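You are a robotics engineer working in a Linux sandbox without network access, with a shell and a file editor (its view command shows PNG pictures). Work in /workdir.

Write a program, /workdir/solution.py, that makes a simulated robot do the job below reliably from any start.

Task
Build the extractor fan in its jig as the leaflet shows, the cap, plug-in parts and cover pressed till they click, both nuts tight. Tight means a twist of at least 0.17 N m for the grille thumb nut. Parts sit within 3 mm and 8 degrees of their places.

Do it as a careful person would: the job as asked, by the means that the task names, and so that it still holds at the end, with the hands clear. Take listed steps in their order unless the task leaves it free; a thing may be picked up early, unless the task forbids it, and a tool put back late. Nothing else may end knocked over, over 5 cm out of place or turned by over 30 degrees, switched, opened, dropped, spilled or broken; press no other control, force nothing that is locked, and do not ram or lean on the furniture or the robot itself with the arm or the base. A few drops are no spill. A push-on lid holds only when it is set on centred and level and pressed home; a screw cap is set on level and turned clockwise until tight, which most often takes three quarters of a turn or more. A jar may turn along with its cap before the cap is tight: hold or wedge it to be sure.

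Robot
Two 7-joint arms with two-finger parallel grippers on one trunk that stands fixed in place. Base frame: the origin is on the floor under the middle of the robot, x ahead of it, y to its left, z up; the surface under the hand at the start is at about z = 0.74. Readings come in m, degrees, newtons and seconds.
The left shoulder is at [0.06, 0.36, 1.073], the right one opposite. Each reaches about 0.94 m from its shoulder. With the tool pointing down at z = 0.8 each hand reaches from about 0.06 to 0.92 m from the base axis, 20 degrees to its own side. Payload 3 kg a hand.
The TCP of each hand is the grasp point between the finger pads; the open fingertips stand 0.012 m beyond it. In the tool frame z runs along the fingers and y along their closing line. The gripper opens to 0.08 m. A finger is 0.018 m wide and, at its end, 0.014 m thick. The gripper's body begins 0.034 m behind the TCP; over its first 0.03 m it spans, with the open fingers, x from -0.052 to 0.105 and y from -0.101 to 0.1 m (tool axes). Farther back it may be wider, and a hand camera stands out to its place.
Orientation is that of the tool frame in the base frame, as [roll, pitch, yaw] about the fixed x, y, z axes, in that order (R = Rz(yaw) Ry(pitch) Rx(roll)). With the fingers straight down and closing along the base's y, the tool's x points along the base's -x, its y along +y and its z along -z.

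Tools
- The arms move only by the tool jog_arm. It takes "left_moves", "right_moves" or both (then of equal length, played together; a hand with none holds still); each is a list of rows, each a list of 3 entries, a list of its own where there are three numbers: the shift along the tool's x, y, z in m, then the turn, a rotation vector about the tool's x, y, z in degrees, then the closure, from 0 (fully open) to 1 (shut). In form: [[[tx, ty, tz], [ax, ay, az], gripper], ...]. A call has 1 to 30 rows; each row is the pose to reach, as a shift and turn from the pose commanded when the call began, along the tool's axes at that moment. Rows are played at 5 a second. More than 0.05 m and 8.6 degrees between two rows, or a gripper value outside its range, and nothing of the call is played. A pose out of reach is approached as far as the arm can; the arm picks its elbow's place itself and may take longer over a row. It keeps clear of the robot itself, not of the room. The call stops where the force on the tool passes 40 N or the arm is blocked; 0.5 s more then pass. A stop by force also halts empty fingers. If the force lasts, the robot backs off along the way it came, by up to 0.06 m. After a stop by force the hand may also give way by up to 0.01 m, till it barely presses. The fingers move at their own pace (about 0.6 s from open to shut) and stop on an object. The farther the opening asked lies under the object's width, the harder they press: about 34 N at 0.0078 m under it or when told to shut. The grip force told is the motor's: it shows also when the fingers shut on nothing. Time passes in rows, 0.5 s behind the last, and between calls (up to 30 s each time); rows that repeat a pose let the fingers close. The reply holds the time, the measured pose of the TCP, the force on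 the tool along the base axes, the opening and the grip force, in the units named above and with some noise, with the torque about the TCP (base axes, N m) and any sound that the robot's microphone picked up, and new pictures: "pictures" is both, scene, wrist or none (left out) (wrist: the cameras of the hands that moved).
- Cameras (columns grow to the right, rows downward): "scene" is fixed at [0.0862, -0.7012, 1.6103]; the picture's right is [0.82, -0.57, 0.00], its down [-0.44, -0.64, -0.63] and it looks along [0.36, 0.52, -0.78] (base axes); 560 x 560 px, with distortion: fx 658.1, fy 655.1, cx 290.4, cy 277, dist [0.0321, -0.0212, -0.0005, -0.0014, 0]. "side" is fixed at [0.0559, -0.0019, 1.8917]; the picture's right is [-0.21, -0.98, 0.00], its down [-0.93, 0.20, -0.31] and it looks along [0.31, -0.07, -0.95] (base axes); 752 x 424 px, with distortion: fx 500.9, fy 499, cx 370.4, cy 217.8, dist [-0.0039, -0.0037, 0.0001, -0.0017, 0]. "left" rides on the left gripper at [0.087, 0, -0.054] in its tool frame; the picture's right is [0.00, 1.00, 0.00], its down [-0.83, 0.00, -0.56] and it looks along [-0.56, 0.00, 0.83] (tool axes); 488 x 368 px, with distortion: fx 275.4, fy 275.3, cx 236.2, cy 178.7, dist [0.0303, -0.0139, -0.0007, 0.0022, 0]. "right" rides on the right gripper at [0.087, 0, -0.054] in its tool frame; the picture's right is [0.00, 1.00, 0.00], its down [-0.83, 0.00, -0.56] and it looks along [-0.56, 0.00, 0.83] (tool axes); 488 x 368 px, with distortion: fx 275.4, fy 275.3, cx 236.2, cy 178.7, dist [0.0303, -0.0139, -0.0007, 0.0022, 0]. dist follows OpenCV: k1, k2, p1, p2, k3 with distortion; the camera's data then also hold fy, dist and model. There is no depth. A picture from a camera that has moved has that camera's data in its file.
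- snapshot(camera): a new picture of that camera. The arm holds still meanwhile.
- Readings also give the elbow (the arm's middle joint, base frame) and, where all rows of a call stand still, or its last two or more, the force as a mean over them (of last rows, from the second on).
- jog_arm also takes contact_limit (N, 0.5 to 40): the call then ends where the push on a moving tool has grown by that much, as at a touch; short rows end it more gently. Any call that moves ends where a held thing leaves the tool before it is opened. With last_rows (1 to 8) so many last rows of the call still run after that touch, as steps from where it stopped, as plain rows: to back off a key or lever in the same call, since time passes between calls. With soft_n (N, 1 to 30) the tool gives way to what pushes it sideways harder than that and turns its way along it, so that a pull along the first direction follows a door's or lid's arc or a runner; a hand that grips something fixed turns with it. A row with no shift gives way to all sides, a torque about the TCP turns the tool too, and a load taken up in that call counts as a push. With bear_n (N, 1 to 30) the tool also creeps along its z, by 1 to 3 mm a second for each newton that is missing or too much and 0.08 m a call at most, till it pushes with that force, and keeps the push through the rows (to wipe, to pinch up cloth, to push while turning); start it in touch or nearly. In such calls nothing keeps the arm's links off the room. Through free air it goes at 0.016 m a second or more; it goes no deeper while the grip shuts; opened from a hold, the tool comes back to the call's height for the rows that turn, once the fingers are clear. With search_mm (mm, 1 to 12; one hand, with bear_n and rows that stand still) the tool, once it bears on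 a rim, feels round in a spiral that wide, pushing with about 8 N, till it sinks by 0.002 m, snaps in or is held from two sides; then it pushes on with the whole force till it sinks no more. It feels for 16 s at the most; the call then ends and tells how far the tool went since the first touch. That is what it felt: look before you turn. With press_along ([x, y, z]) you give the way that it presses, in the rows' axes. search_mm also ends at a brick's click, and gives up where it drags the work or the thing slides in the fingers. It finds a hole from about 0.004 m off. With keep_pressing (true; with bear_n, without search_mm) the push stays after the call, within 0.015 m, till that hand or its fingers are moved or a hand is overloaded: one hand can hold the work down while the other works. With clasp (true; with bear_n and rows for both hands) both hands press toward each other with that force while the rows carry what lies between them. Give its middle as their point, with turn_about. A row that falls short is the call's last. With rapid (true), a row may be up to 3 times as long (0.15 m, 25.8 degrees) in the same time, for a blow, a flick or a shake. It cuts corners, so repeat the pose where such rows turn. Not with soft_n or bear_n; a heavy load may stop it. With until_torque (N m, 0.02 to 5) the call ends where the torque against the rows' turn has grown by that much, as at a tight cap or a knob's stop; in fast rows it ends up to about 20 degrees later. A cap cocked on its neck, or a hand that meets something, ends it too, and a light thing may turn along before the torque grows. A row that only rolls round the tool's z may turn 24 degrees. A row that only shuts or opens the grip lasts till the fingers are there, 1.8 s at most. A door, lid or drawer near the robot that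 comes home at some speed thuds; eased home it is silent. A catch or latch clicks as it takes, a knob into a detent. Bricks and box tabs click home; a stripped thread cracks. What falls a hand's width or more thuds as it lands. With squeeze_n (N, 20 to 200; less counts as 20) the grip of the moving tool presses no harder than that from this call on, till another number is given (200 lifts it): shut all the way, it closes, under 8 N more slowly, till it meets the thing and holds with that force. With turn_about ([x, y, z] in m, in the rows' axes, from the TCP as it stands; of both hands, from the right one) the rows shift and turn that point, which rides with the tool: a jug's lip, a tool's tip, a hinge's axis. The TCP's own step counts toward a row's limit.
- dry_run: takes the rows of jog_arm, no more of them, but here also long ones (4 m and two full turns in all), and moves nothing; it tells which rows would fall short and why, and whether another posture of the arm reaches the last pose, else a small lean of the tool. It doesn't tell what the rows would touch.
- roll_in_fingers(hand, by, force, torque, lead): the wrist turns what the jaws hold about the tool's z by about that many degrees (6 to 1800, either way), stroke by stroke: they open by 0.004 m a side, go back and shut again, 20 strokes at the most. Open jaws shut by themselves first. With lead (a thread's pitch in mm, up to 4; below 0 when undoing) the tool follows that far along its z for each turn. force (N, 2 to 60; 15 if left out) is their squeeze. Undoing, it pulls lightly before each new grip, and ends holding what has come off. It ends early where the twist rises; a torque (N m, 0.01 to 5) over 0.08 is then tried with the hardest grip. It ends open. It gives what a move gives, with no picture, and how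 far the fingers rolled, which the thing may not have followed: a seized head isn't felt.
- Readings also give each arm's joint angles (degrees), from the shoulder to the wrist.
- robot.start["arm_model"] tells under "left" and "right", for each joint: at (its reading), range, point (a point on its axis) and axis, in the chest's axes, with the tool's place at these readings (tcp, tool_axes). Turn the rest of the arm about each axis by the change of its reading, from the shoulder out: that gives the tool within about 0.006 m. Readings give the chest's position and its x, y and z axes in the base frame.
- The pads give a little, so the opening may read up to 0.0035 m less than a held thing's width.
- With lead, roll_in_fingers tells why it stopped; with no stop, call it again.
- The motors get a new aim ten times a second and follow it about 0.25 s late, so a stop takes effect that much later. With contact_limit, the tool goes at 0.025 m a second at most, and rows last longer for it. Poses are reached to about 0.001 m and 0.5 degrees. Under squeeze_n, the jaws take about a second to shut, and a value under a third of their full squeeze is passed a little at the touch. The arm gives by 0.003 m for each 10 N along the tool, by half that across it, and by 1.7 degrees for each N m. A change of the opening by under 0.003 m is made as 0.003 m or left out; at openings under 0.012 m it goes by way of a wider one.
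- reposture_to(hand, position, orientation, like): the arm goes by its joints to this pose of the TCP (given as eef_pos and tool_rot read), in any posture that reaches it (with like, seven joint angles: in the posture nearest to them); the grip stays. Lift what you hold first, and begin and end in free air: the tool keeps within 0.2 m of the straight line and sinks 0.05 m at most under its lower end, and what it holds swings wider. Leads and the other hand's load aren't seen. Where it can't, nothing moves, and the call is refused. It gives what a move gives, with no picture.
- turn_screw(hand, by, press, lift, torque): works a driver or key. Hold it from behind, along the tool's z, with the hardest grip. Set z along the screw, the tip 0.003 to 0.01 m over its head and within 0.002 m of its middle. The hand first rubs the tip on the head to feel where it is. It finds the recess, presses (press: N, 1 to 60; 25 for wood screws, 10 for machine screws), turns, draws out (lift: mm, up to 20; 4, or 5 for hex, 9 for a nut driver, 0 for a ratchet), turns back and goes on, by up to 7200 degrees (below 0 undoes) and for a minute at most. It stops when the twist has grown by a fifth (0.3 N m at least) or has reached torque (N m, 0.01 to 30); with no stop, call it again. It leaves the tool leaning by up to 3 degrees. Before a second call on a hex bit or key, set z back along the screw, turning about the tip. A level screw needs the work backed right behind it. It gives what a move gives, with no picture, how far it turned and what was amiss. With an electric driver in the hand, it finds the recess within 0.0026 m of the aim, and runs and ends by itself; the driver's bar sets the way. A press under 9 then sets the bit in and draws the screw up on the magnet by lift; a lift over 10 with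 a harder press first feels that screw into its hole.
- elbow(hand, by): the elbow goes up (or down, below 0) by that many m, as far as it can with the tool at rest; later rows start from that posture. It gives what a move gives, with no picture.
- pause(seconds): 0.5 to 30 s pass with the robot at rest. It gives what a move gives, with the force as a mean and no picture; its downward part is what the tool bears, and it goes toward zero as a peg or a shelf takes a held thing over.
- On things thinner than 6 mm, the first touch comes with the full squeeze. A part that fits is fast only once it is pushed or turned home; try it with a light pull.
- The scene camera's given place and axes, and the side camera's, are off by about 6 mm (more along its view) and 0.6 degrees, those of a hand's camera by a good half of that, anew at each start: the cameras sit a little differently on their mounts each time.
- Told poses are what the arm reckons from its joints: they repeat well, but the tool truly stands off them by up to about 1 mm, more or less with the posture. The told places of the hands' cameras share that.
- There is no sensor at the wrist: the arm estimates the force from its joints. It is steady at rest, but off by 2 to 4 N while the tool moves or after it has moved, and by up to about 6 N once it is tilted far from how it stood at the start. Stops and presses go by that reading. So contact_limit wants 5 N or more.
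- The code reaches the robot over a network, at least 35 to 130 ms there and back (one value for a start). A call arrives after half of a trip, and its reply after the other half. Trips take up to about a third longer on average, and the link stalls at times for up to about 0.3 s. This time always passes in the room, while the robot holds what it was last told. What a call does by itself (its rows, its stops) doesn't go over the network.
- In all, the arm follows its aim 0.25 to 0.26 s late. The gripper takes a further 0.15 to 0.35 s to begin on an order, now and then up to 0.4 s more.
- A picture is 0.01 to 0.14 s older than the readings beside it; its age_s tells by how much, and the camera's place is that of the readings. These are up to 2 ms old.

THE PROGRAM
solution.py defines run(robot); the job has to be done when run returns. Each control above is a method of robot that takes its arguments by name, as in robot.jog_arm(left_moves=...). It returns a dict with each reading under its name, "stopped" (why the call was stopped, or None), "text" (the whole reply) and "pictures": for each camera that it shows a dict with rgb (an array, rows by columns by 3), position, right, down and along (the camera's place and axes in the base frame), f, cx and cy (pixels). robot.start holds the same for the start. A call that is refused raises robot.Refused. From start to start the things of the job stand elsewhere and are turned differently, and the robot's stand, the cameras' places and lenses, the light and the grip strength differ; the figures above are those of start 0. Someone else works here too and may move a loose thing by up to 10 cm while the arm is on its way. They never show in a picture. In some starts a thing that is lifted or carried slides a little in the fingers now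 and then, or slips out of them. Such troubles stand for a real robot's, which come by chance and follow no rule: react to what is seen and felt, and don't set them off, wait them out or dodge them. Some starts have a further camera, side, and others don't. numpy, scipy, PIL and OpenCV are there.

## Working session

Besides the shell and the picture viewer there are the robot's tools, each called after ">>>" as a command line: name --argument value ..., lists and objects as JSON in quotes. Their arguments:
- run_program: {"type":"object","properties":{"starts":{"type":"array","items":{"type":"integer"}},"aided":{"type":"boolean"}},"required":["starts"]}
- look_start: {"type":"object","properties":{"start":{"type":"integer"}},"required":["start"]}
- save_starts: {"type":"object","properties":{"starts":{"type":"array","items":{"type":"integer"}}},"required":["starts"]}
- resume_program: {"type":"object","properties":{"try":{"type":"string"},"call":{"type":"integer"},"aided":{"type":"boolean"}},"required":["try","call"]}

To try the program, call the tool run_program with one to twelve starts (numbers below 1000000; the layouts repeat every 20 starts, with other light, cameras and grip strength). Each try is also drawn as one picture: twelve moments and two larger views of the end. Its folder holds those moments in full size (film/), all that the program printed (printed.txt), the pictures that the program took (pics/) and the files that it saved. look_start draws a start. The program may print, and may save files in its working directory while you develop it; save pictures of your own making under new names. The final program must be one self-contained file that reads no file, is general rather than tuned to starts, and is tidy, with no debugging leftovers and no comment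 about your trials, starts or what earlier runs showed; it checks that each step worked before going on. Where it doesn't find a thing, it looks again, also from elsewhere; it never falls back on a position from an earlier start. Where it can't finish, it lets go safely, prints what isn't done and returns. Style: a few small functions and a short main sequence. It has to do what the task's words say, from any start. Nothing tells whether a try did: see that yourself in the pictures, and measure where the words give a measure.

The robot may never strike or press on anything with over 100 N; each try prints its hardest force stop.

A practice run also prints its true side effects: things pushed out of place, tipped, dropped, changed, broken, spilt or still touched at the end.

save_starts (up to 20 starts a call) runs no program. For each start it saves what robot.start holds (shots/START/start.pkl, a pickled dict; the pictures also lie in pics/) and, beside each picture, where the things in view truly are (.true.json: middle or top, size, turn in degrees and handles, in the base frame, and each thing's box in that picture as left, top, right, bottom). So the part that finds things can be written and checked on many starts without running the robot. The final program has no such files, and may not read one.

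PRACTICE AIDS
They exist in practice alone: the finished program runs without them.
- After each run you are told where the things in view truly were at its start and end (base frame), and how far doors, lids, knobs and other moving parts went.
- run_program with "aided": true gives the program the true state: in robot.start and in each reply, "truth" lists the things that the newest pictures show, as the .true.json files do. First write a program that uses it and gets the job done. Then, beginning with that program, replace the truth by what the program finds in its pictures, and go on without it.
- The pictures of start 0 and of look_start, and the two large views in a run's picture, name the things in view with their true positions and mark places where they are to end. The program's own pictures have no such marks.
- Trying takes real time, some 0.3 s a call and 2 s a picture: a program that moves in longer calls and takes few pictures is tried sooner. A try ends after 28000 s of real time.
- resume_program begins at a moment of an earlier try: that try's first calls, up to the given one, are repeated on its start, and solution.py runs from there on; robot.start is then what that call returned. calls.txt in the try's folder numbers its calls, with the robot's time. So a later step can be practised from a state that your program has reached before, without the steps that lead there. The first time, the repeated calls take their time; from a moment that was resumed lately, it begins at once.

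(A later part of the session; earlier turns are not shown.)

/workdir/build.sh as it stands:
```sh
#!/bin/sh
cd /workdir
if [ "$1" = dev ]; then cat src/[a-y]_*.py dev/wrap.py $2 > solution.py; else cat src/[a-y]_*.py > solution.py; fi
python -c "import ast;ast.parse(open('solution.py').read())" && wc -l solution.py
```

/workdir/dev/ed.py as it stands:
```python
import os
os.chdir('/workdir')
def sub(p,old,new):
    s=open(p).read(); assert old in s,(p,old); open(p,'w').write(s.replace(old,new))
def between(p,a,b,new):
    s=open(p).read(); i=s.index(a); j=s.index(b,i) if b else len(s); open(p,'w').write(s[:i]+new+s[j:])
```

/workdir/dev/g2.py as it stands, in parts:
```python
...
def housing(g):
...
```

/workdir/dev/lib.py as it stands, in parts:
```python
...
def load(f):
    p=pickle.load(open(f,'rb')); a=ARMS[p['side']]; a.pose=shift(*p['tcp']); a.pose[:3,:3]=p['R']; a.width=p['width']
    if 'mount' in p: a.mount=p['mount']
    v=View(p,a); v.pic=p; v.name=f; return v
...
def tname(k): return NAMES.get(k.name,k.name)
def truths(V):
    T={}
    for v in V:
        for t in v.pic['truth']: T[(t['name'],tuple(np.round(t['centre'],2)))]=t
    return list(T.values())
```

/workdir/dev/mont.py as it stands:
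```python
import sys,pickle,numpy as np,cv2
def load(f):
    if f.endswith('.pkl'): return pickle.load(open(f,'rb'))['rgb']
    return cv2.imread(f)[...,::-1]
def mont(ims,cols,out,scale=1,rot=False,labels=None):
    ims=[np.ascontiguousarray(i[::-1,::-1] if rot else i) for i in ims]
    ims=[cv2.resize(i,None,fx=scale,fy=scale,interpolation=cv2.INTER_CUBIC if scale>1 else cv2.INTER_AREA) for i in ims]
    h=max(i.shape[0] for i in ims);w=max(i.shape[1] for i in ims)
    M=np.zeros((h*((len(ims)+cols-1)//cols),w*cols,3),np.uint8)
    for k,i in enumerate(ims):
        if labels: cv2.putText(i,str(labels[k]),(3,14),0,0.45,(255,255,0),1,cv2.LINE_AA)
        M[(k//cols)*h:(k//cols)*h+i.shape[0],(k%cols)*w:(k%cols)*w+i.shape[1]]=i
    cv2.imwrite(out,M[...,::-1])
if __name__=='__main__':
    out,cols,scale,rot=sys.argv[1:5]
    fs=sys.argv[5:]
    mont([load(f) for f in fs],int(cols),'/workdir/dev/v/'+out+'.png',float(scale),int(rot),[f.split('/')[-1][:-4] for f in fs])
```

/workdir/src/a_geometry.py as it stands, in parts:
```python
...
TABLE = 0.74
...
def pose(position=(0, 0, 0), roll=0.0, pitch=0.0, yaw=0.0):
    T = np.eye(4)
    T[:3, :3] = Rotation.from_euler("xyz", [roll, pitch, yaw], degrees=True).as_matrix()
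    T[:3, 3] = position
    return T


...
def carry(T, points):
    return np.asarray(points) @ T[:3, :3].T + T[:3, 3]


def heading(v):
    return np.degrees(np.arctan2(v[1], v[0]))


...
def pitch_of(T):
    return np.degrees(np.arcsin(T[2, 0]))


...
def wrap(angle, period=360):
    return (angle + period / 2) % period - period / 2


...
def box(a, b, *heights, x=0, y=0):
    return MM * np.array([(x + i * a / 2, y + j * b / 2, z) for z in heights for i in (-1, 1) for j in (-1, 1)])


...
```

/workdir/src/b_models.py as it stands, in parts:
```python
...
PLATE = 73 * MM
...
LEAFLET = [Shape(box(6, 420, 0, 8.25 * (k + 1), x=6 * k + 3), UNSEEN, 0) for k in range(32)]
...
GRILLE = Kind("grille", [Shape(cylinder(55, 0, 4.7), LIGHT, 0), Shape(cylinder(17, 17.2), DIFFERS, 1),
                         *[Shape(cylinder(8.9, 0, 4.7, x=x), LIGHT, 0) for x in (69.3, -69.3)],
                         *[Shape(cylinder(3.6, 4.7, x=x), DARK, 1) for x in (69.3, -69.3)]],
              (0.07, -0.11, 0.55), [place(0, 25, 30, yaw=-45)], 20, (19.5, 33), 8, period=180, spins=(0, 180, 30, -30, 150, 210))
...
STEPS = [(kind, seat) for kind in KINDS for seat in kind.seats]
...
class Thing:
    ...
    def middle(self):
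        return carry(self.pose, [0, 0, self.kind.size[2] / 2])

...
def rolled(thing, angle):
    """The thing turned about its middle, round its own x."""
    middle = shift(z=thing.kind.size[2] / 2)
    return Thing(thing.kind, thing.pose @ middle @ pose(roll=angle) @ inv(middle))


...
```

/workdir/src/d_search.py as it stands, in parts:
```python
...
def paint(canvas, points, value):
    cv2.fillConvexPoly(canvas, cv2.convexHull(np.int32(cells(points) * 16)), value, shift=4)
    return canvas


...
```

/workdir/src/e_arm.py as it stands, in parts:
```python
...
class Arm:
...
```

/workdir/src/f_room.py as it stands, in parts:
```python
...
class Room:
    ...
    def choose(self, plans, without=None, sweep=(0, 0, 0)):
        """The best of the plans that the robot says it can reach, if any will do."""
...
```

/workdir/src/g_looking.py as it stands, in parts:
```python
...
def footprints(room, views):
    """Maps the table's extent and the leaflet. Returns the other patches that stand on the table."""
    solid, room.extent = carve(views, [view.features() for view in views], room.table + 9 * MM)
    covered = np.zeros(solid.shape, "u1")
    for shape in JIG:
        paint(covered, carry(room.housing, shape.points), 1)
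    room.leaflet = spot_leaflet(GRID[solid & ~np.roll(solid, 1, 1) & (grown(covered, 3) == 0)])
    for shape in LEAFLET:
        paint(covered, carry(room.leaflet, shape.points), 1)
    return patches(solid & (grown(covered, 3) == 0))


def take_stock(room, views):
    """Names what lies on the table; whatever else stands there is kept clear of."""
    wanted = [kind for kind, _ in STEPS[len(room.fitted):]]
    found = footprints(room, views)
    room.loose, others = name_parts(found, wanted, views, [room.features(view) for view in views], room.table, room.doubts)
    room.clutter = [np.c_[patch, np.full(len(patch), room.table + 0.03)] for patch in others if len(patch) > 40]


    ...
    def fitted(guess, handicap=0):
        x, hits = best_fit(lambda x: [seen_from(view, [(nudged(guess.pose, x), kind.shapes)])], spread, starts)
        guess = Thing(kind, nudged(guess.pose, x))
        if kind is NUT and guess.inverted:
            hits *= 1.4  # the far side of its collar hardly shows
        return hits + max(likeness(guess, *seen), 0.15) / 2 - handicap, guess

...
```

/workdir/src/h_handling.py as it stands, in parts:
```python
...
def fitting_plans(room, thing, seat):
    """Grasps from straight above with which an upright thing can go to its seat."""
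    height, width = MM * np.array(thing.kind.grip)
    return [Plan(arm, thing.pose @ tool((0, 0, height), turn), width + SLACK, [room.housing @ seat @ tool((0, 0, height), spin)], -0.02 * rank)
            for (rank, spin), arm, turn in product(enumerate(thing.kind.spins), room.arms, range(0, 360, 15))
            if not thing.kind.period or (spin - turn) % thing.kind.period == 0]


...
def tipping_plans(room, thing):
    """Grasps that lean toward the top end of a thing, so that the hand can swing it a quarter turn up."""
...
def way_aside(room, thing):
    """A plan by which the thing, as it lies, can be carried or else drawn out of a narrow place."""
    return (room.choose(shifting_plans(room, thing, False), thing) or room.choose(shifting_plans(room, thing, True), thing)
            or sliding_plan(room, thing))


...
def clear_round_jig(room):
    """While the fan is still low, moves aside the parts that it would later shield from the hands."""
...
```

>>> run_program --starts '[100,101,102,103,104,105,106,107,108,109]' --aided true

```text
start 100: the program ran to its end; ended at 158 s after 93 calls; force stops 0; side effects: none; picture: runs/025_start100/film.png
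truly, at the start (base frame, m): fan motor middle [0.355, 0.134, 0.775], turned 116.0 degrees; fan impeller middle [0.375, 0.336, 0.753], turned -141.0 degrees; capacitor middle [0.632, -0.143, 0.753], turned -119.0 degrees; grille spacer middle [0.303, -0.117, 0.755], turned -3.0 degrees; grille spacer middle [0.57, -0.196, 0.755], turned 55.0 degrees; fan grille middle [0.556, 0.337, 0.749], turned -54.0 degrees; shaft cap middle [0.341, 0.199, 0.747], turned 57.0 degrees; timer module middle [0.652, -0.037, 0.748], turned 90.0 degrees; damp sensor middle [0.37, -0.089, 0.748], turned -136.0 degrees; terminal block middle [0.437, -0.427, 0.747], turned 168.0 degrees; wiring cover middle [0.609, -0.407, 0.756], turned 69.0 degrees; grille thumb nut middle [0.482, -0.241, 0.747], turned -77.0 degrees; grille thumb nut middle [0.339, -0.185, 0.747], turned 18.0 degrees; fan housing middle [0.495, -0.05, 0.807], turned -90.0 degrees
truly, at the end (base frame, m): fan motor middle [0.355, 0.134, 0.775], turned 116.0 degrees; fan impeller middle [0.375, 0.336, 0.753], turned -141.0 degrees; capacitor middle [0.632, -0.143, 0.753], turned -119.0 degrees; grille spacer middle [0.303, -0.117, 0.755], turned -3.0 degrees; grille spacer middle [0.57, -0.196, 0.755], turned 55.0 degrees; fan grille middle [0.556, 0.337, 0.749], turned -54.0 degrees; shaft cap middle [0.341, 0.199, 0.747], turned 57.0 degrees; timer module middle [0.652, -0.037, 0.748], turned 90.0 degrees; damp sensor middle [0.37, -0.089, 0.748], turned -136.0 degrees; terminal block middle [0.437, -0.427, 0.747], turned 168.0 degrees; wiring cover middle [0.609, -0.407, 0.756], turned 69.0 degrees; grille thumb nut middle [0.482, -0.241, 0.747], turned -77.0 degrees; grille thumb nut middle [0.339, -0.185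, 0.747], turned 18.0 degrees; extractor fan leaflet middle [0.799, -0.172, 0.873], turned -90.0 degrees; fan housing middle [0.495, -0.05, 0.807], turned -90.0 degrees

start 101: the program ran to its end; ended at 159 s after 93 calls; force stops 0; side effects: none; picture: runs/025_start101/film.png
truly, at the start (base frame, m): fan motor middle [0.448, 0.178, 0.775], turned 66.0 degrees; fan impeller middle [0.514, 0.332, 0.753], turned -25.0 degrees; capacitor middle [0.52, -0.308, 0.753], turned 145.0 degrees; grille spacer middle [0.399, -0.235, 0.755], turned -48.0 degrees; grille spacer middle [0.551, -0.237, 0.755], turned -151.0 degrees; fan grille middle [0.772, 0.249, 0.749], turned 28.0 degrees; shaft cap middle [0.581, 0.216, 0.747], turned -22.0 degrees; timer module middle [0.403, 0.055, 0.748], turned -4.0 degrees; damp sensor middle [0.723, -0.296, 0.748], turned 66.0 degrees; terminal block middle [0.595, -0.257, 0.747], turned 62.0 degrees; wiring cover middle [0.739, -0.013, 0.756], turned -160.0 degrees; grille thumb nut middle [0.433, -0.096, 0.747], turned -106.0 degrees; grille thumb nut middle [0.611, -0.203, 0.747], turned -39.0 degrees; fan housing middle [0.595, -0.05, 0.807], turned -90.0 degrees
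truly, at the end (base frame, m): fan motor middle [0.448, 0.178, 0.775], turned 66.0 degrees; fan impeller middle [0.514, 0.332, 0.753], turned -25.0 degrees; capacitor middle [0.52, -0.308, 0.753], turned 145.0 degrees; grille spacer middle [0.399, -0.235, 0.755], turned -48.0 degrees; grille spacer middle [0.551, -0.237, 0.755], turned -151.0 degrees; fan grille middle [0.772, 0.249, 0.749], turned 28.0 degrees; shaft cap middle [0.581, 0.216, 0.747], turned -22.0 degrees; timer module middle [0.403, 0.055, 0.748], turned -4.0 degrees; damp sensor middle [0.723, -0.296, 0.748], turned 66.0 degrees; terminal block middle [0.595, -0.257, 0.747], turned 62.0 degrees; wiring cover middle [0.739, -0.013, 0.756], turned -160.0 degrees; grille thumb nut middle [0.433, -0.096, 0.747], turned -106.0 degrees; grille thumb nut middle [0.611, -0.203, 0.747], turned -39.0 degrees; fan housing middle [0.595, -0.05, 0.807], turned -90.0 degrees; extractor fan leaflet middle [0.917, -0.106, 0.873], turned -96.0 degrees

start 102: the program ran to its end; ended at 163 s after 94 calls; force stops 0; side effects: none; picture: runs/025_start102/film.png
truly, at the start (base frame, m): fan motor middle [0.339, 0.156, 0.775], turned -42.0 degrees; fan impeller middle [0.355, 0.336, 0.753], turned -21.0 degrees; capacitor middle [0.452, -0.122, 0.753], turned 130.0 degrees; grille spacer middle [0.378, -0.091, 0.755], turned -44.0 degrees; grille spacer middle [0.447, -0.33, 0.755], turned -22.0 degrees; fan grille middle [0.501, 0.283, 0.749], turned -175.0 degrees; shaft cap middle [0.682, -0.057, 0.747], turned -164.0 degrees; timer module middle [0.299, -0.262, 0.748], turned 79.0 degrees; damp sensor middle [0.409, -0.166, 0.748], turned 107.0 degrees; terminal block middle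 [0.353, 0.056, 0.747], turned -30.0 degrees; wiring cover middle [0.615, -0.158, 0.756], turned -10.0 degrees; grille thumb nut middle [0.527, -0.113, 0.747], turned -5.0 degrees; grille thumb nut middle [0.327, -0.176, 0.747], turned 168.0 degrees; fan housing middle [0.495, 0.05, 0.807], turned -90.0 degrees; extractor fan leaflet middle [0.829, 0.083, 0.873], turned -90.0 degrees
truly, at the end (base frame, m): fan motor middle [0.339, 0.156, 0.775], turned -42.0 degrees; fan impeller middle [0.355, 0.336, 0.753], turned -21.0 degrees; capacitor middle [0.452, -0.122, 0.753], turned 130.0 degrees; grille spacer middle [0.378, -0.091, 0.755], turned -44.0 degrees; grille spacer middle [0.447, -0.33, 0.755], turned -22.0 degrees; fan grille middle [0.501, 0.283, 0.749], turned -175.0 degrees; shaft cap middle [0.682, -0.057, 0.747], turned -164.0 degrees; timer module middle [0.299, -0.262, 0.748], turned 79.0 degrees; damp sensor middle [0.409, -0.166, 0.748], turned 107.0 degrees; terminal block middle [0.353, 0.056, 0.747], turned -30.0 degrees; wiring cover middle [0.615, -0.158, 0.756], turned -10.0 degrees; grille thumb nut middle [0.527, -0.113, 0.747], turned -5.0 degrees; grille thumb nut middle [0.327, -0.176, 0.747], turned 168.0 degrees; extractor fan leaflet middle [0.829, 0.083, 0.873], turned -90.0 degrees; fan housing middle [0.495, 0.05, 0.807], turned -90.0 degrees

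start 103: the program ran to its end; ended at 166 s after 94 calls; force stops 0; side effects: none; picture: runs/025_start103/film.png
truly, at the start (base frame, m): fan motor middle [0.321, -0.015, 0.775], turned 95.0 degrees; fan impeller middle [0.294, 0.433, 0.753], turned 19.0 degrees; capacitor middle [0.557, -0.041, 0.753], turned 53.0 degrees; grille spacer middle [0.302, 0.088, 0.755], turned 26.0 degrees; grille spacer middle [0.274, 0.041, 0.755], turned 104.0 degrees; fan grille middle [0.53, 0.386, 0.749], turned -99.0 degrees; shaft cap middle [0.586, 0.188, 0.747], turned 42.0 degrees; timer module middle [0.374, -0.177, 0.748], turned 136.0 degrees; damp sensor middle [0.431, -0.243, 0.748], turned 73.0 degrees; terminal block middle [0.512, -0.056, 0.747], turned 61.0 degrees; wiring cover middle [0.483, -0.152, 0.756], turned -98.0 degrees; grille thumb nut middle [0.394, -0.084, 0.747], turned 98.0 degrees; grille thumb nut middle [0.62, 0.019, 0.747], turned 100.0 degrees; extractor fan leaflet middle [0.757, -0.003, 0.873], turned -88.0 degrees; fan housing middle [0.445, 0.1, 0.807], turned -90.0 degrees
truly, at the end (base frame, m): fan motor middle [0.321, -0.015, 0.775], turned 95.0 degrees; fan impeller middle [0.294, 0.433, 0.753], turned 19.0 degrees; capacitor middle [0.557, -0.041, 0.753], turned 53.0 degrees; grille spacer middle [0.302, 0.088, 0.755], turned 26.0 degrees; grille spacer middle [0.274, 0.041, 0.755], turned 104.0 degrees; fan grille middle [0.53, 0.386, 0.749], turned -99.0 degrees; shaft cap middle [0.586, 0.188, 0.747], turned 42.0 degrees; timer module middle [0.374, -0.177, 0.748], turned 136.0 degrees; damp sensor middle [0.431, -0.243, 0.748], turned 73.0 degrees; terminal block middle [0.512, -0.056,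 0.747], turned 61.0 degrees; wiring cover middle [0.483, -0.152, 0.756], turned -98.0 degrees; grille thumb nut middle [0.394, -0.084, 0.747], turned 98.0 degrees; grille thumb nut middle [0.62, 0.019, 0.747], turned 100.0 degrees; extractor fan leaflet middle [0.757, -0.003, 0.873], turned -88.0 degrees; fan housing middle [0.445, 0.1, 0.807], turned -90.0 degrees

start 104: the program ran to its end; ended at 160 s after 94 calls; force stops 0; side effects: none; picture: runs/025_start104/film.png
truly, at the start (base frame, m): fan motor middle [0.48, 0.142, 0.775], turned 40.0 degrees; fan impeller middle [0.472, 0.285, 0.753], turned 157.0 degrees; capacitor middle [0.778, -0.139, 0.753], turned 149.0 degrees; grille spacer middle [0.62, -0.18, 0.755], turned -180.0 degrees; grille spacer middle [0.522, -0.053, 0.755], turned -108.0 degrees; fan grille middle [0.548, 0.494, 0.749], turned -114.0 degrees; shaft cap middle [0.623, 0.288, 0.747], turned -159.0 degrees; timer module middle [0.46, -0.107, 0.748], turned 26.0 degrees; damp sensor middle [0.722, -0.172, 0.748], turned -60.0 degrees; terminal block middle [0.653, -0.218, 0.747], turned -10.0 degrees; wiring cover middle [0.64, -0.095, 0.756], turned -40.0 degrees; grille thumb nut middle [0.739, -0.077, 0.747], turned -10.0 degrees; grille thumb nut middle [0.459, -0.044, 0.747], turned 29.0 degrees; fan housing middle [0.645, 0.1, 0.807], turned -90.0 degrees
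truly, at the end (base frame, m): fan motor middle [0.48, 0.142, 0.775], turned 40.0 degrees; fan impeller middle [0.472, 0.285, 0.753], turned 157.0 degrees; capacitor middle [0.778, -0.139, 0.753], turned 149.0 degrees; grille spacer middle [0.62, -0.18, 0.755], turned -180.0 degrees; grille spacer middle [0.522, -0.053, 0.755], turned -108.0 degrees; fan grille middle [0.548, 0.494, 0.749], turned -114.0 degrees; shaft cap middle [0.623, 0.288, 0.747], turned -159.0 degrees; timer module middle [0.46, -0.107, 0.748], turned 26.0 degrees; damp sensor middle [0.722, -0.172, 0.748], turned -60.0 degrees; terminal block middle [0.653, -0.218, 0.747], turned -10.0 degrees; wiring cover middle [0.64, -0.095, 0.756], turned -40.0 degrees; grille thumb nut middle [0.739, -0.077, 0.747], turned -10.0 degrees; grille thumb nut middle [0.459, -0.044, 0.747], turned 29.0 degrees; fan housing middle [0.645, 0.1, 0.807], turned -90.0 degrees; extractor fan leaflet middle [0.988, -0.008, 0.873], turned -91.0 degrees

start 105: the program ran to its end; ended at 157 s after 93 calls; force stops 0; side effects: none; picture: runs/025_start105/film.png
truly, at the start (base frame, m): fan motor middle [0.347, 0.196, 0.775], turned 166.0 degrees; fan impeller middle [0.543, 0.338, 0.753], turned -30.0 degrees; capacitor middle [0.335, -0.047, 0.753], turned -106.0 degrees; grille spacer middle [0.513, -0.201, 0.755], turned -70.0 degrees; grille spacer middle [0.662, -0.031, 0.755], turned 10.0 degrees; fan grille middle [0.715, 0.358, 0.749], turned 10.0 degrees; shaft cap middle [0.484, 0.244, 0.747], turned 167.0 degrees; timer module middle [0.363, 0.025, 0.748], turned 13.0 degrees; damp sensor middle [0.404, -0.364, 0.748], turned 58.0 degrees; terminal block middle [0.56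, -0.258, 0.747], turned 83.0 degrees; wiring cover middle [0.513, -0.379, 0.756], turned 168.0 degrees; grille thumb nut middle [0.367, -0.096, 0.747], turned -145.0 degrees; grille thumb nut middle [0.44, -0.14, 0.747], turned 137.0 degrees; fan housing middle [0.495, 0.05, 0.807], turned -90.0 degrees; extractor fan leaflet middle [0.802, -0.023, 0.873], turned -91.0 degrees
truly, at the end (base frame, m): fan motor middle [0.347, 0.196, 0.775], turned 166.0 degrees; fan impeller middle [0.543, 0.338, 0.753], turned -30.0 degrees; capacitor middle [0.335, -0.047, 0.753], turned -106.0 degrees; grille spacer middle [0.513, -0.201, 0.755], turned -70.0 degrees; grille spacer middle [0.662, -0.031, 0.755], turned 10.0 degrees; fan grille middle [0.715, 0.358, 0.749], turned 10.0 degrees; shaft cap middle [0.484, 0.244, 0.747], turned 167.0 degrees; timer module middle [0.363, 0.025, 0.748], turned 13.0 degrees; damp sensor middle [0.404, -0.364, 0.748], turned 58.0 degrees; terminal block middle [0.56, -0.258, 0.747], turned 83.0 degrees; wiring cover middle [0.513, -0.379, 0.756], turned 168.0 degrees; grille thumb nut middle [0.367, -0.096, 0.747], turned -145.0 degrees; grille thumb nut middle [0.44, -0.14, 0.747], turned 137.0 degrees; extractor fan leaflet middle [0.802, -0.023, 0.873], turned -91.0 degrees; fan housing middle [0.495, 0.05, 0.807], turned -90.0 degrees

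start 106: the program ran to its end; ended at 158 s after 94 calls; force stops 0; side effects: none; picture: runs/025_start106/film.png
truly, at the start (base frame, m): fan motor middle [0.493, 0.297, 0.775], turned -128.0 degrees; fan impeller middle [0.653, 0.394, 0.753], turned -7.0 degrees; capacitor middle [0.743, 0.029, 0.753], turned 154.0 degrees; grille spacer middle [0.467, 0.101, 0.755], turned 128.0 degrees; grille spacer middle [0.381, -0.234, 0.755], turned -85.0 degrees; fan grille middle [0.711, 0.191, 0.749], turned 97.0 degrees; shaft cap middle [0.416, 0.097, 0.747], turned -91.0 degrees; timer module middle [0.572, -0.356, 0.748], turned 3.0 degrees; damp sensor middle [0.524, 0.192, 0.748], turned 89.0 degrees; terminal block middle [0.447, -0.075, 0.747], turned 61.0 degrees; wiring cover middle [0.787, -0.307, 0.756], turned 8.0 degrees; grille thumb nut middle [0.725, -0.157, 0.747], turned 144.0 degrees; grille thumb nut middle [0.44, -0.415, 0.747], turned -140.0 degrees; fan housing middle [0.595, 0.0, 0.807], turned -90.0 degrees; extractor fan leaflet middle [0.922, 0.099, 0.873], turned -84.0 degrees
truly, at the end (base frame, m): fan motor middle [0.493, 0.297, 0.775], turned -128.0 degrees; fan impeller middle [0.653, 0.394, 0.753], turned -7.0 degrees; capacitor middle [0.743, 0.029, 0.753], turned 154.0 degrees; grille spacer middle [0.467, 0.101, 0.755], turned 128.0 degrees; grille spacer middle [0.381, -0.234, 0.755], turned -85.0 degrees; fan grille middle [0.711, 0.191, 0.749], turned 97.0 degrees; shaft cap middle [0.416, 0.097, 0.747], turned -91.0 degrees; timer module middle [0.572, -0.356, 0.748], turned 3.0 degrees; damp sensor middle [0.524, 0.192, 0.748], turned 89.0 degrees; terminal block middle [0.447, -0.075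, 0.747], turned 61.0 degrees; wiring cover middle [0.787, -0.307, 0.756], turned 8.0 degrees; grille thumb nut middle [0.725, -0.157, 0.747], turned 144.0 degrees; grille thumb nut middle [0.44, -0.415, 0.747], turned -140.0 degrees; fan housing middle [0.595, 0.0, 0.807], turned -90.0 degrees; extractor fan leaflet middle [0.922, 0.099, 0.873], turned -84.0 degrees

start 107: the program ran to its end; ended at 159 s after 93 calls; force stops 0; side effects: none; picture: runs/025_start107/film.png
truly, at the start (base frame, m): fan motor middle [0.277, -0.027, 0.775], turned -48.0 degrees; fan impeller middle [0.344, 0.371, 0.753], turned -151.0 degrees; capacitor middle [0.302, -0.339, 0.753], turned -113.0 degrees; grille spacer middle [0.351, -0.059, 0.755], turned -90.0 degrees; grille spacer middle [0.347, -0.165, 0.755], turned 38.0 degrees; fan grille middle [0.509, 0.313, 0.749], turned -88.0 degrees; shaft cap middle [0.289, 0.203, 0.747], turned -171.0 degrees; timer module middle [0.315, 0.053, 0.748], turned -45.0 degrees; damp sensor middle [0.583, -0.392, 0.748], turned -20.0 degrees; terminal block middle [0.393, -0.155, 0.747], turned 10.0 degrees; wiring cover middle [0.588, -0.152, 0.756], turned 64.0 degrees; grille thumb nut middle [0.314, -0.234, 0.747], turned 48.0 degrees; grille thumb nut middle [0.516, -0.281, 0.747], turned -37.0 degrees; fan housing middle [0.495, 0.05, 0.807], turned -90.0 degrees; extractor fan leaflet middle [0.762, 0.131, 0.873], turned -95.0 degrees
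truly, at the end (base frame, m): fan motor middle [0.277, -0.027, 0.775], turned -48.0 degrees; fan impeller middle [0.344, 0.371, 0.753], turned -151.0 degrees; capacitor middle [0.302, -0.339, 0.753], turned -113.0 degrees; grille spacer middle [0.351, -0.059, 0.755], turned -90.0 degrees; grille spacer middle [0.347, -0.165, 0.755], turned 38.0 degrees; fan grille middle [0.509, 0.313, 0.749], turned -88.0 degrees; shaft cap middle [0.289, 0.203, 0.747], turned -171.0 degrees; timer module middle [0.315, 0.053, 0.748], turned -45.0 degrees; damp sensor middle [0.583, -0.392, 0.748], turned -20.0 degrees; terminal block middle [0.393, -0.155, 0.747], turned 10.0 degrees; wiring cover middle [0.588, -0.152, 0.756], turned 64.0 degrees; grille thumb nut middle [0.314, -0.234, 0.747], turned 48.0 degrees; grille thumb nut middle [0.516, -0.281, 0.747], turned -37.0 degrees; extractor fan leaflet middle [0.762, 0.131, 0.873], turned -95.0 degrees; fan housing middle [0.495, 0.05, 0.807], turned -90.0 degrees

start 108: the program ran to its end; ended at 159 s after 94 calls; force stops 0; side effects: none; picture: runs/025_start108/film.png
truly, at the start (base frame, m): fan motor middle [0.545, 0.227, 0.775], turned 18.0 degrees; fan impeller middle [0.325, 0.222, 0.753], turned 45.0 degrees; capacitor middle [0.511, -0.156, 0.753], turned -58.0 degrees; grille spacer middle [0.36, -0.332, 0.755], turned 58.0 degrees; grille spacer middle [0.329, 0.015, 0.755], turned 17.0 degrees; fan grille middle [0.412, 0.409, 0.749], turned -2.0 degrees; shaft cap middle [0.456, 0.22, 0.747], turned -117.0 degrees; timer module middle [0.509, -0.344, 0.748], turned -157.0 degrees; damp sensor middle [0.304, -0.261, 0.748], turned -169.0 degrees; terminal block middle [0.339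, 0.104, 0.747], turned 137.0 degrees; wiring cover middle [0.63, -0.031, 0.756], turned 11.0 degrees; grille thumb nut middle [0.299, -0.023, 0.747], turned 173.0 degrees; grille thumb nut middle [0.326, -0.082, 0.747], turned 164.0 degrees; fan housing middle [0.495, 0.05, 0.807], turned -90.0 degrees; extractor fan leaflet middle [0.811, 0.079, 0.873], turned -82.0 degrees
truly, at the end (base frame, m): fan motor middle [0.545, 0.227, 0.775], turned 18.0 degrees; fan impeller middle [0.325, 0.222, 0.753], turned 45.0 degrees; capacitor middle [0.511, -0.156, 0.753], turned -58.0 degrees; grille spacer middle [0.36, -0.332, 0.755], turned 58.0 degrees; grille spacer middle [0.329, 0.015, 0.755], turned 17.0 degrees; fan grille middle [0.412, 0.409, 0.749], turned -2.0 degrees; shaft cap middle [0.456, 0.22, 0.747], turned -117.0 degrees; timer module middle [0.509, -0.344, 0.748], turned -157.0 degrees; damp sensor middle [0.304, -0.261, 0.748], turned -169.0 degrees; terminal block middle [0.339, 0.104, 0.747], turned 137.0 degrees; wiring cover middle [0.63, -0.031, 0.756], turned 11.0 degrees; grille thumb nut middle [0.299, -0.023, 0.747], turned 173.0 degrees; grille thumb nut middle [0.326, -0.082, 0.747], turned 164.0 degrees; extractor fan leaflet middle [0.811, 0.079, 0.873], turned -82.0 degrees; fan housing middle [0.495, 0.05, 0.807], turned -90.0 degrees

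start 109: the program ran to its end; ended at 164 s after 94 calls; force stops 0; side effects: none; picture: runs/025_start109/film.png
truly, at the start (base frame, m): fan motor middle [0.397, 0.22, 0.775], turned 67.0 degrees; fan impeller middle [0.452, 0.118, 0.753], turned 171.0 degrees; capacitor middle [0.569, -0.192, 0.753], turned 17.0 degrees; grille spacer middle [0.569, -0.283, 0.755], turned 48.0 degrees; grille spacer middle [0.507, -0.382, 0.755], turned -70.0 degrees; fan grille middle [0.524, 0.314, 0.749], turned -48.0 degrees; shaft cap middle [0.726, -0.096, 0.747], turned 61.0 degrees; timer module middle [0.786, -0.413, 0.748], turned -169.0 degrees; damp sensor middle [0.711, -0.317, 0.748], turned -140.0 degrees; terminal block middle [0.42, 0.004, 0.747], turned -25.0 degrees; wiring cover middle [0.517, -0.267, 0.756], turned -4.0 degrees; grille thumb nut middle [0.463, -0.166, 0.747], turned 121.0 degrees; grille thumb nut middle [0.429, -0.351, 0.747], turned -158.0 degrees; fan housing middle [0.595, -0.05, 0.807], turned -90.0 degrees; extractor fan leaflet middle [0.883, -0.145, 0.873], turned -94.0 degrees
truly, at the end (base frame, m): fan motor middle [0.397, 0.22, 0.775], turned 67.0 degrees; fan impeller middle [0.452, 0.118, 0.753], turned 171.0 degrees; capacitor middle [0.569, -0.192, 0.753], turned 17.0 degrees; grille spacer middle [0.569, -0.283, 0.755], turned 48.0 degrees; grille spacer middle [0.507, -0.382, 0.755], turned -70.0 degrees; fan grille middle [0.524, 0.314, 0.749], turned -48.0 degrees; shaft cap middle [0.726, -0.096, 0.747], turned 61.0 degrees; timer module middle [0.786, -0.413, 0.748], turned -169.0 degrees; damp sensor middle [0.711, -0.317, 0.748], turned -140.0 degrees; terminal block middle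 [0.42, 0.004, 0.747], turned -25.0 degrees; wiring cover middle [0.517, -0.267, 0.756], turned -4.0 degrees; grille thumb nut middle [0.463, -0.166, 0.747], turned 121.0 degrees; grille thumb nut middle [0.429, -0.351, 0.747], turned -158.0 degrees; fan housing middle [0.595, -0.05, 0.807], turned -90.0 degrees; extractor fan leaflet middle [0.883, -0.145, 0.873], turned -94.0 degrees
```

```bash
cd /workdir; for d in runs/025*; do echo $d $(cat $d/printed.txt | head -3) $(grep -c "DRY" $d/log.txt) $(grep STOCK $d/log.txt | cut -c1-60); done; ls runs/025_start100 | head -50 | tr '\n' ' '
cat > dev/d20.py <<'EOF'
# survey + planner on survey-only runs (views vNNN_*)
from lib import *
import multiprocessing as mp
cv2.setNumThreads(1)
start=pickle.load(open('../shots/0/start.pkl','rb'))
Arm.reaches=lambda s,g:True; Room.make_way=lambda s,a:None; Room.park=lambda s,a:None
def check(room,T):
    out=[]
    for th in room.loose:
        c=min([t for t in T if t['name']==tname(th.kind)],key=lambda t:norm(th.middle[:2]-t['centre'][:2])); err=norm(th.middle[:2]-c['centre'][:2])*1e3
        ey=abs(wrap(heading(th.pose[:,1])-c['yaw'],90)) if th.kind.period and th.kind is not GRILLE else abs(wrap(heading(th.pose[:,0])-c['yaw']+45,90)) if th.kind is GRILLE else 0
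        if err>4 or th.upright==th.kind.lettered or ey>8: out.append('!!%s err %.0f yaw %.0f up %d'%(th.kind.name,err,ey,th.upright))
    L=[t for t in T if 'leaflet' in t['name']][0]
    d=carry(inv(room.leaflet),L['centre'])[:2]*1e3
    return 'n%d c%d leaflet %s %.1f'%(len(room.loose),len(room.clutter),d.round(),heading(room.leaflet[:,0])-L['yaw']-90),out
def build(d,k=0):
    F=sorted(glob.glob(d+'/v*_look_over.pkl')); F2=F[12*k:12*k+12]
    p=pickle.load(open(F[12],'rb')); room=Room(types.SimpleNamespace(start=start)); room.housing=p['housing']; room.table=(room.housing[2,3]-PLATE+TABLE)/2
    V=[load(f) for f in F2]; [load(f) for f in F[12:24]]
    take_stock(room,V); return room,V,truths(V)
def one(d):
    t0=time.time(); room,V,T=build(d,1); second=check(room,T)
    room,V,T=build(d); first=check(room,T); out=[]
    if len(sys.argv)>2:
      G=clear_round_jig.__globals__
      def fake(room,plan,th,ways): out.append('EARLY %s p%.0f'%(th.kind.name,pitch_of(plan.at)))
      G['move_aside']=fake; clear_round_jig(room)
      for kind,seat in STEPS:
        th=[t for t in room.loose if t.kind is kind]
        if th:
            th=th[0]
            if th.upright: r=[room.choose(fitting_plans(room,th,seat),th)]
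            else: r=[room.choose(tipping_plans(room,rolled(th,w)),th) for w in (0,180)]
            if not all(r):
                p=way_aside(room,th)
                out.append('%s:%s'%(kind.name.split()[0],p and '%s p%.0f %s'%('b%.2f'%(p.bonus+abs(pitch_of(p.at))/600) if p.opening else 'SLIDE %s'%((p.then[0]-p.at)[:2,3]*1e3).round(),pitch_of(p.at),p.arm.side[0])))
            room.loose.remove(th)
        room.fitted.append(Thing(kind,seat))
    return '%s %.0fs %s %s %s'%(d[17:],time.time()-t0,first,second,out)
if __name__=='__main__':
    with mp.Pool(2) as p:
        for r in p.imap(one,sorted(glob.glob('../runs/%s_start*'%sys.argv[1]))): print(r)
EOF
cd dev; OMP_NUM_THREADS=1 python d20.py 025 plan | cut -c1-400
```

```text
runs/025_start100 0 97.2 STOCK 13 clutter [[0.92, -0.2]] [('grille', 0.555, 0. 158.0 STOCK 13 clutter [[0.91, -0.1]] [('grille', 0.555, 0.
runs/025_start101 0 97.5 STOCK 13 clutter [] [('grille', 0.774, 0.248, 1), ('w 158.7 STOCK 13 clutter [[1.03, -0.03]] [('grille', 0.773, 0
runs/025_start102 0 99.7 STOCK 13 clutter [[0.93, 0.01]] [('grille', 0.499, 0. 162.8 STOCK 13 clutter [] [('grille', 0.499, 0.283, 1), ('w
runs/025_start103 0 103.1 STOCK 13 clutter [[0.87, 0.05]] [('grille', 0.532, 0. 166.0 STOCK 13 clutter [[0.87, 0.1], [0.87, -0.08], [0.88,
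runs/025_start104 0 97.7 STOCK 13 clutter [] [('grille', 0.55, 0.494, 1), ('wi 160.0 STOCK 13 clutter [] [('grille', 0.551, 0.494, 1), ('w
runs/025_start105 0 97.4 STOCK 13 clutter [[0.92, -0.0], [0.93, 0.13], [0.92, 156.8 STOCK 13 clutter [[0.92, 0.13], [0.91, -0.13]] [('gri
runs/025_start106 0 96.8 STOCK 13 clutter [] [('grille', 0.711, 0.192, 1), ('w 158.5 STOCK 13 clutter [] [('grille', 0.711, 0.192, 1), ('w
runs/025_start107 0 99.3 STOCK 13 clutter [[0.91, 0.19], [0.92, 0.0], [0.87, 0 159.1 STOCK 13 clutter [[0.92, 0.14]] [('grille', 0.509, 0.
runs/025_start108 0 98.3 STOCK 13 clutter [[0.92, 0.15], [0.93, -0.01], [0.92, 158.8 STOCK 13 clutter [[0.92, 0.13], [0.92, 0.19]] [('gril
runs/025_start109 0 101.5 STOCK 13 clutter [[1.01, -0.02], [0.98, -0.26]] [('gr 163.7 STOCK 13 clutter [[1.01, -0.03], [0.98, -0.3]] [('gri
calls.txt film film.png log.txt pics printed.txt solution.py v001_look_over.pkl v002_look_over.pkl v003_look_over.pkl v004_look_over.pkl v005_look_over.pkl v006_look_over.pkl v007_look_over.pkl v008_look_over.pkl v009_look_over.pkl v010_look_over.pkl v011_look_over.pkl v012_look_over.pkl v013_look_round_housing.pkl v014_look_round_housing.pkl v015_look_round_housing.pkl v016_look_round_housing.pkl v017_look_round_housing.pkl v018_look_round_housing.pkl v019_look_round_housing.pkl v020_look_round_housing.pkl v021_look_round_housing.pkl v022_look_round_housing.pkl v023_look_round_housing.pkl v024_look_round_housing.pkl v025_look_over.pkl v026_look_over.pkl v027_look_over.pkl v028_look_over.pkl v029_look_over.pkl v030_look_over.pkl v031_look_over.pkl v032_look_over.pkl v033_look_over.pkl v034_look_over.pkl v035_look_over.pkl v036_look_over.pkl 100 24s ('n13 c1 leaflet [97.  1.] -0.5', []) ('n13 c1 leaflet [97.  1.] -0.5', []) ['damp:b-0.24 p20 l', 'timer:b-0.00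 p20 r', 'spacer:b0.00 p-30 r']
101 24s ('n13 c0 leaflet [97.  2.] 0.0', []) ('n13 c1 leaflet [98.  1.] 0.2', ['!!wiring cover err 5 yaw 6 up 1']) ['damp:b0.00 p-0 r', 'timer:b0.00 p-0 r', 'terminal:b-0.00 p45 r', 'wiring:SLIDE [26. 97.] p-0 l', 'thumb:b0.00 p-30 r']
102 23s ('n13 c1 leaflet [97.  1.] -0.5', []) ('n13 c0 leaflet [97.  2.] -0.5', []) ['damp:b0.00 p10 l', 'timer:b0.00 p-0 l', 'terminal:b0.00 p30 r', 'thumb:b0.00 p-20 r']
103 25s ('n13 c1 leaflet [96.  1.] 0.0', []) ('n13 c7 leaflet [96.  0.] -0.2', []) ['impeller:b0.00 p45 l', 'damp:b0.00 p-0 l', 'terminal:b-0.16 p20 l']
104 23s ('n13 c0 leaflet [97.  2.] -0.2', []) ('n13 c0 leaflet [97.  3.] 0.0', []) ['damp:b0.00 p-0 r', 'terminal:b0.00 p-0 r']
105 24s ('n13 c4 leaflet [96. -0.] 0.0', ['!!timer module err 2 yaw 36 up 0']) ('n13 c2 leaflet [96. -2.] -0.2', ['!!timer module err 1 yaw 35 up 0']) ['timer:b-0.24 p30 r']
106 27s ('n13 c0 leaflet [97. -1.] -0.2', []) ('n13 c0 leaflet [97. -0.] -0.2', []) ['damp:b0.00 p-0 l', 'terminal:b0.00 p30 l']
107 27s ('n13 c3 leaflet [97. -1.] 0.5', ['!!motor err 6 yaw 0 up 1']) ('n13 c1 leaflet [97. -1.] 0.5', ['!!motor err 7 yaw 0 up 1']) ['timer:b0.00 p10 r', 'terminal:b0.00 p10 l']
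108 24s ('n13 c3 leaflet [96. -1.] -0.2', []) ('n13 c2 leaflet [97. -1.] -0.2', []) ['shaft:b0.00 p-20 l', 'timer:b0.00 p-0 r', 'terminal:b0.00 p30 r', 'wiring:b-0.08 p45 r']
109 26s ('n13 c2 leaflet [98.  1.] 0.0', []) ('n13 c2 leaflet [98.  1.] 0.0', []) ['shaft:b-0.00 p20 r', 'damp:b0.00 p-0 r', 'timer:b-0.00 p-30 r', 'terminal:b0.00 p-0 r', 'capacitor:b0.00 p-20 r']
```

```bash
cd /workdir/dev; python - <<'EOF'
from ed import *
sub('src/g_looking.py','''    for shape in LEAFLET:
        paint(covered, carry(room.leaflet, shape.points), 1)
''','''    paint(covered, carry(room.leaflet, box(400, 420, 0, x=200)), 1)
''')
EOF
cd /workdir; ./build.sh dev
```

```text
1396 solution.py
```

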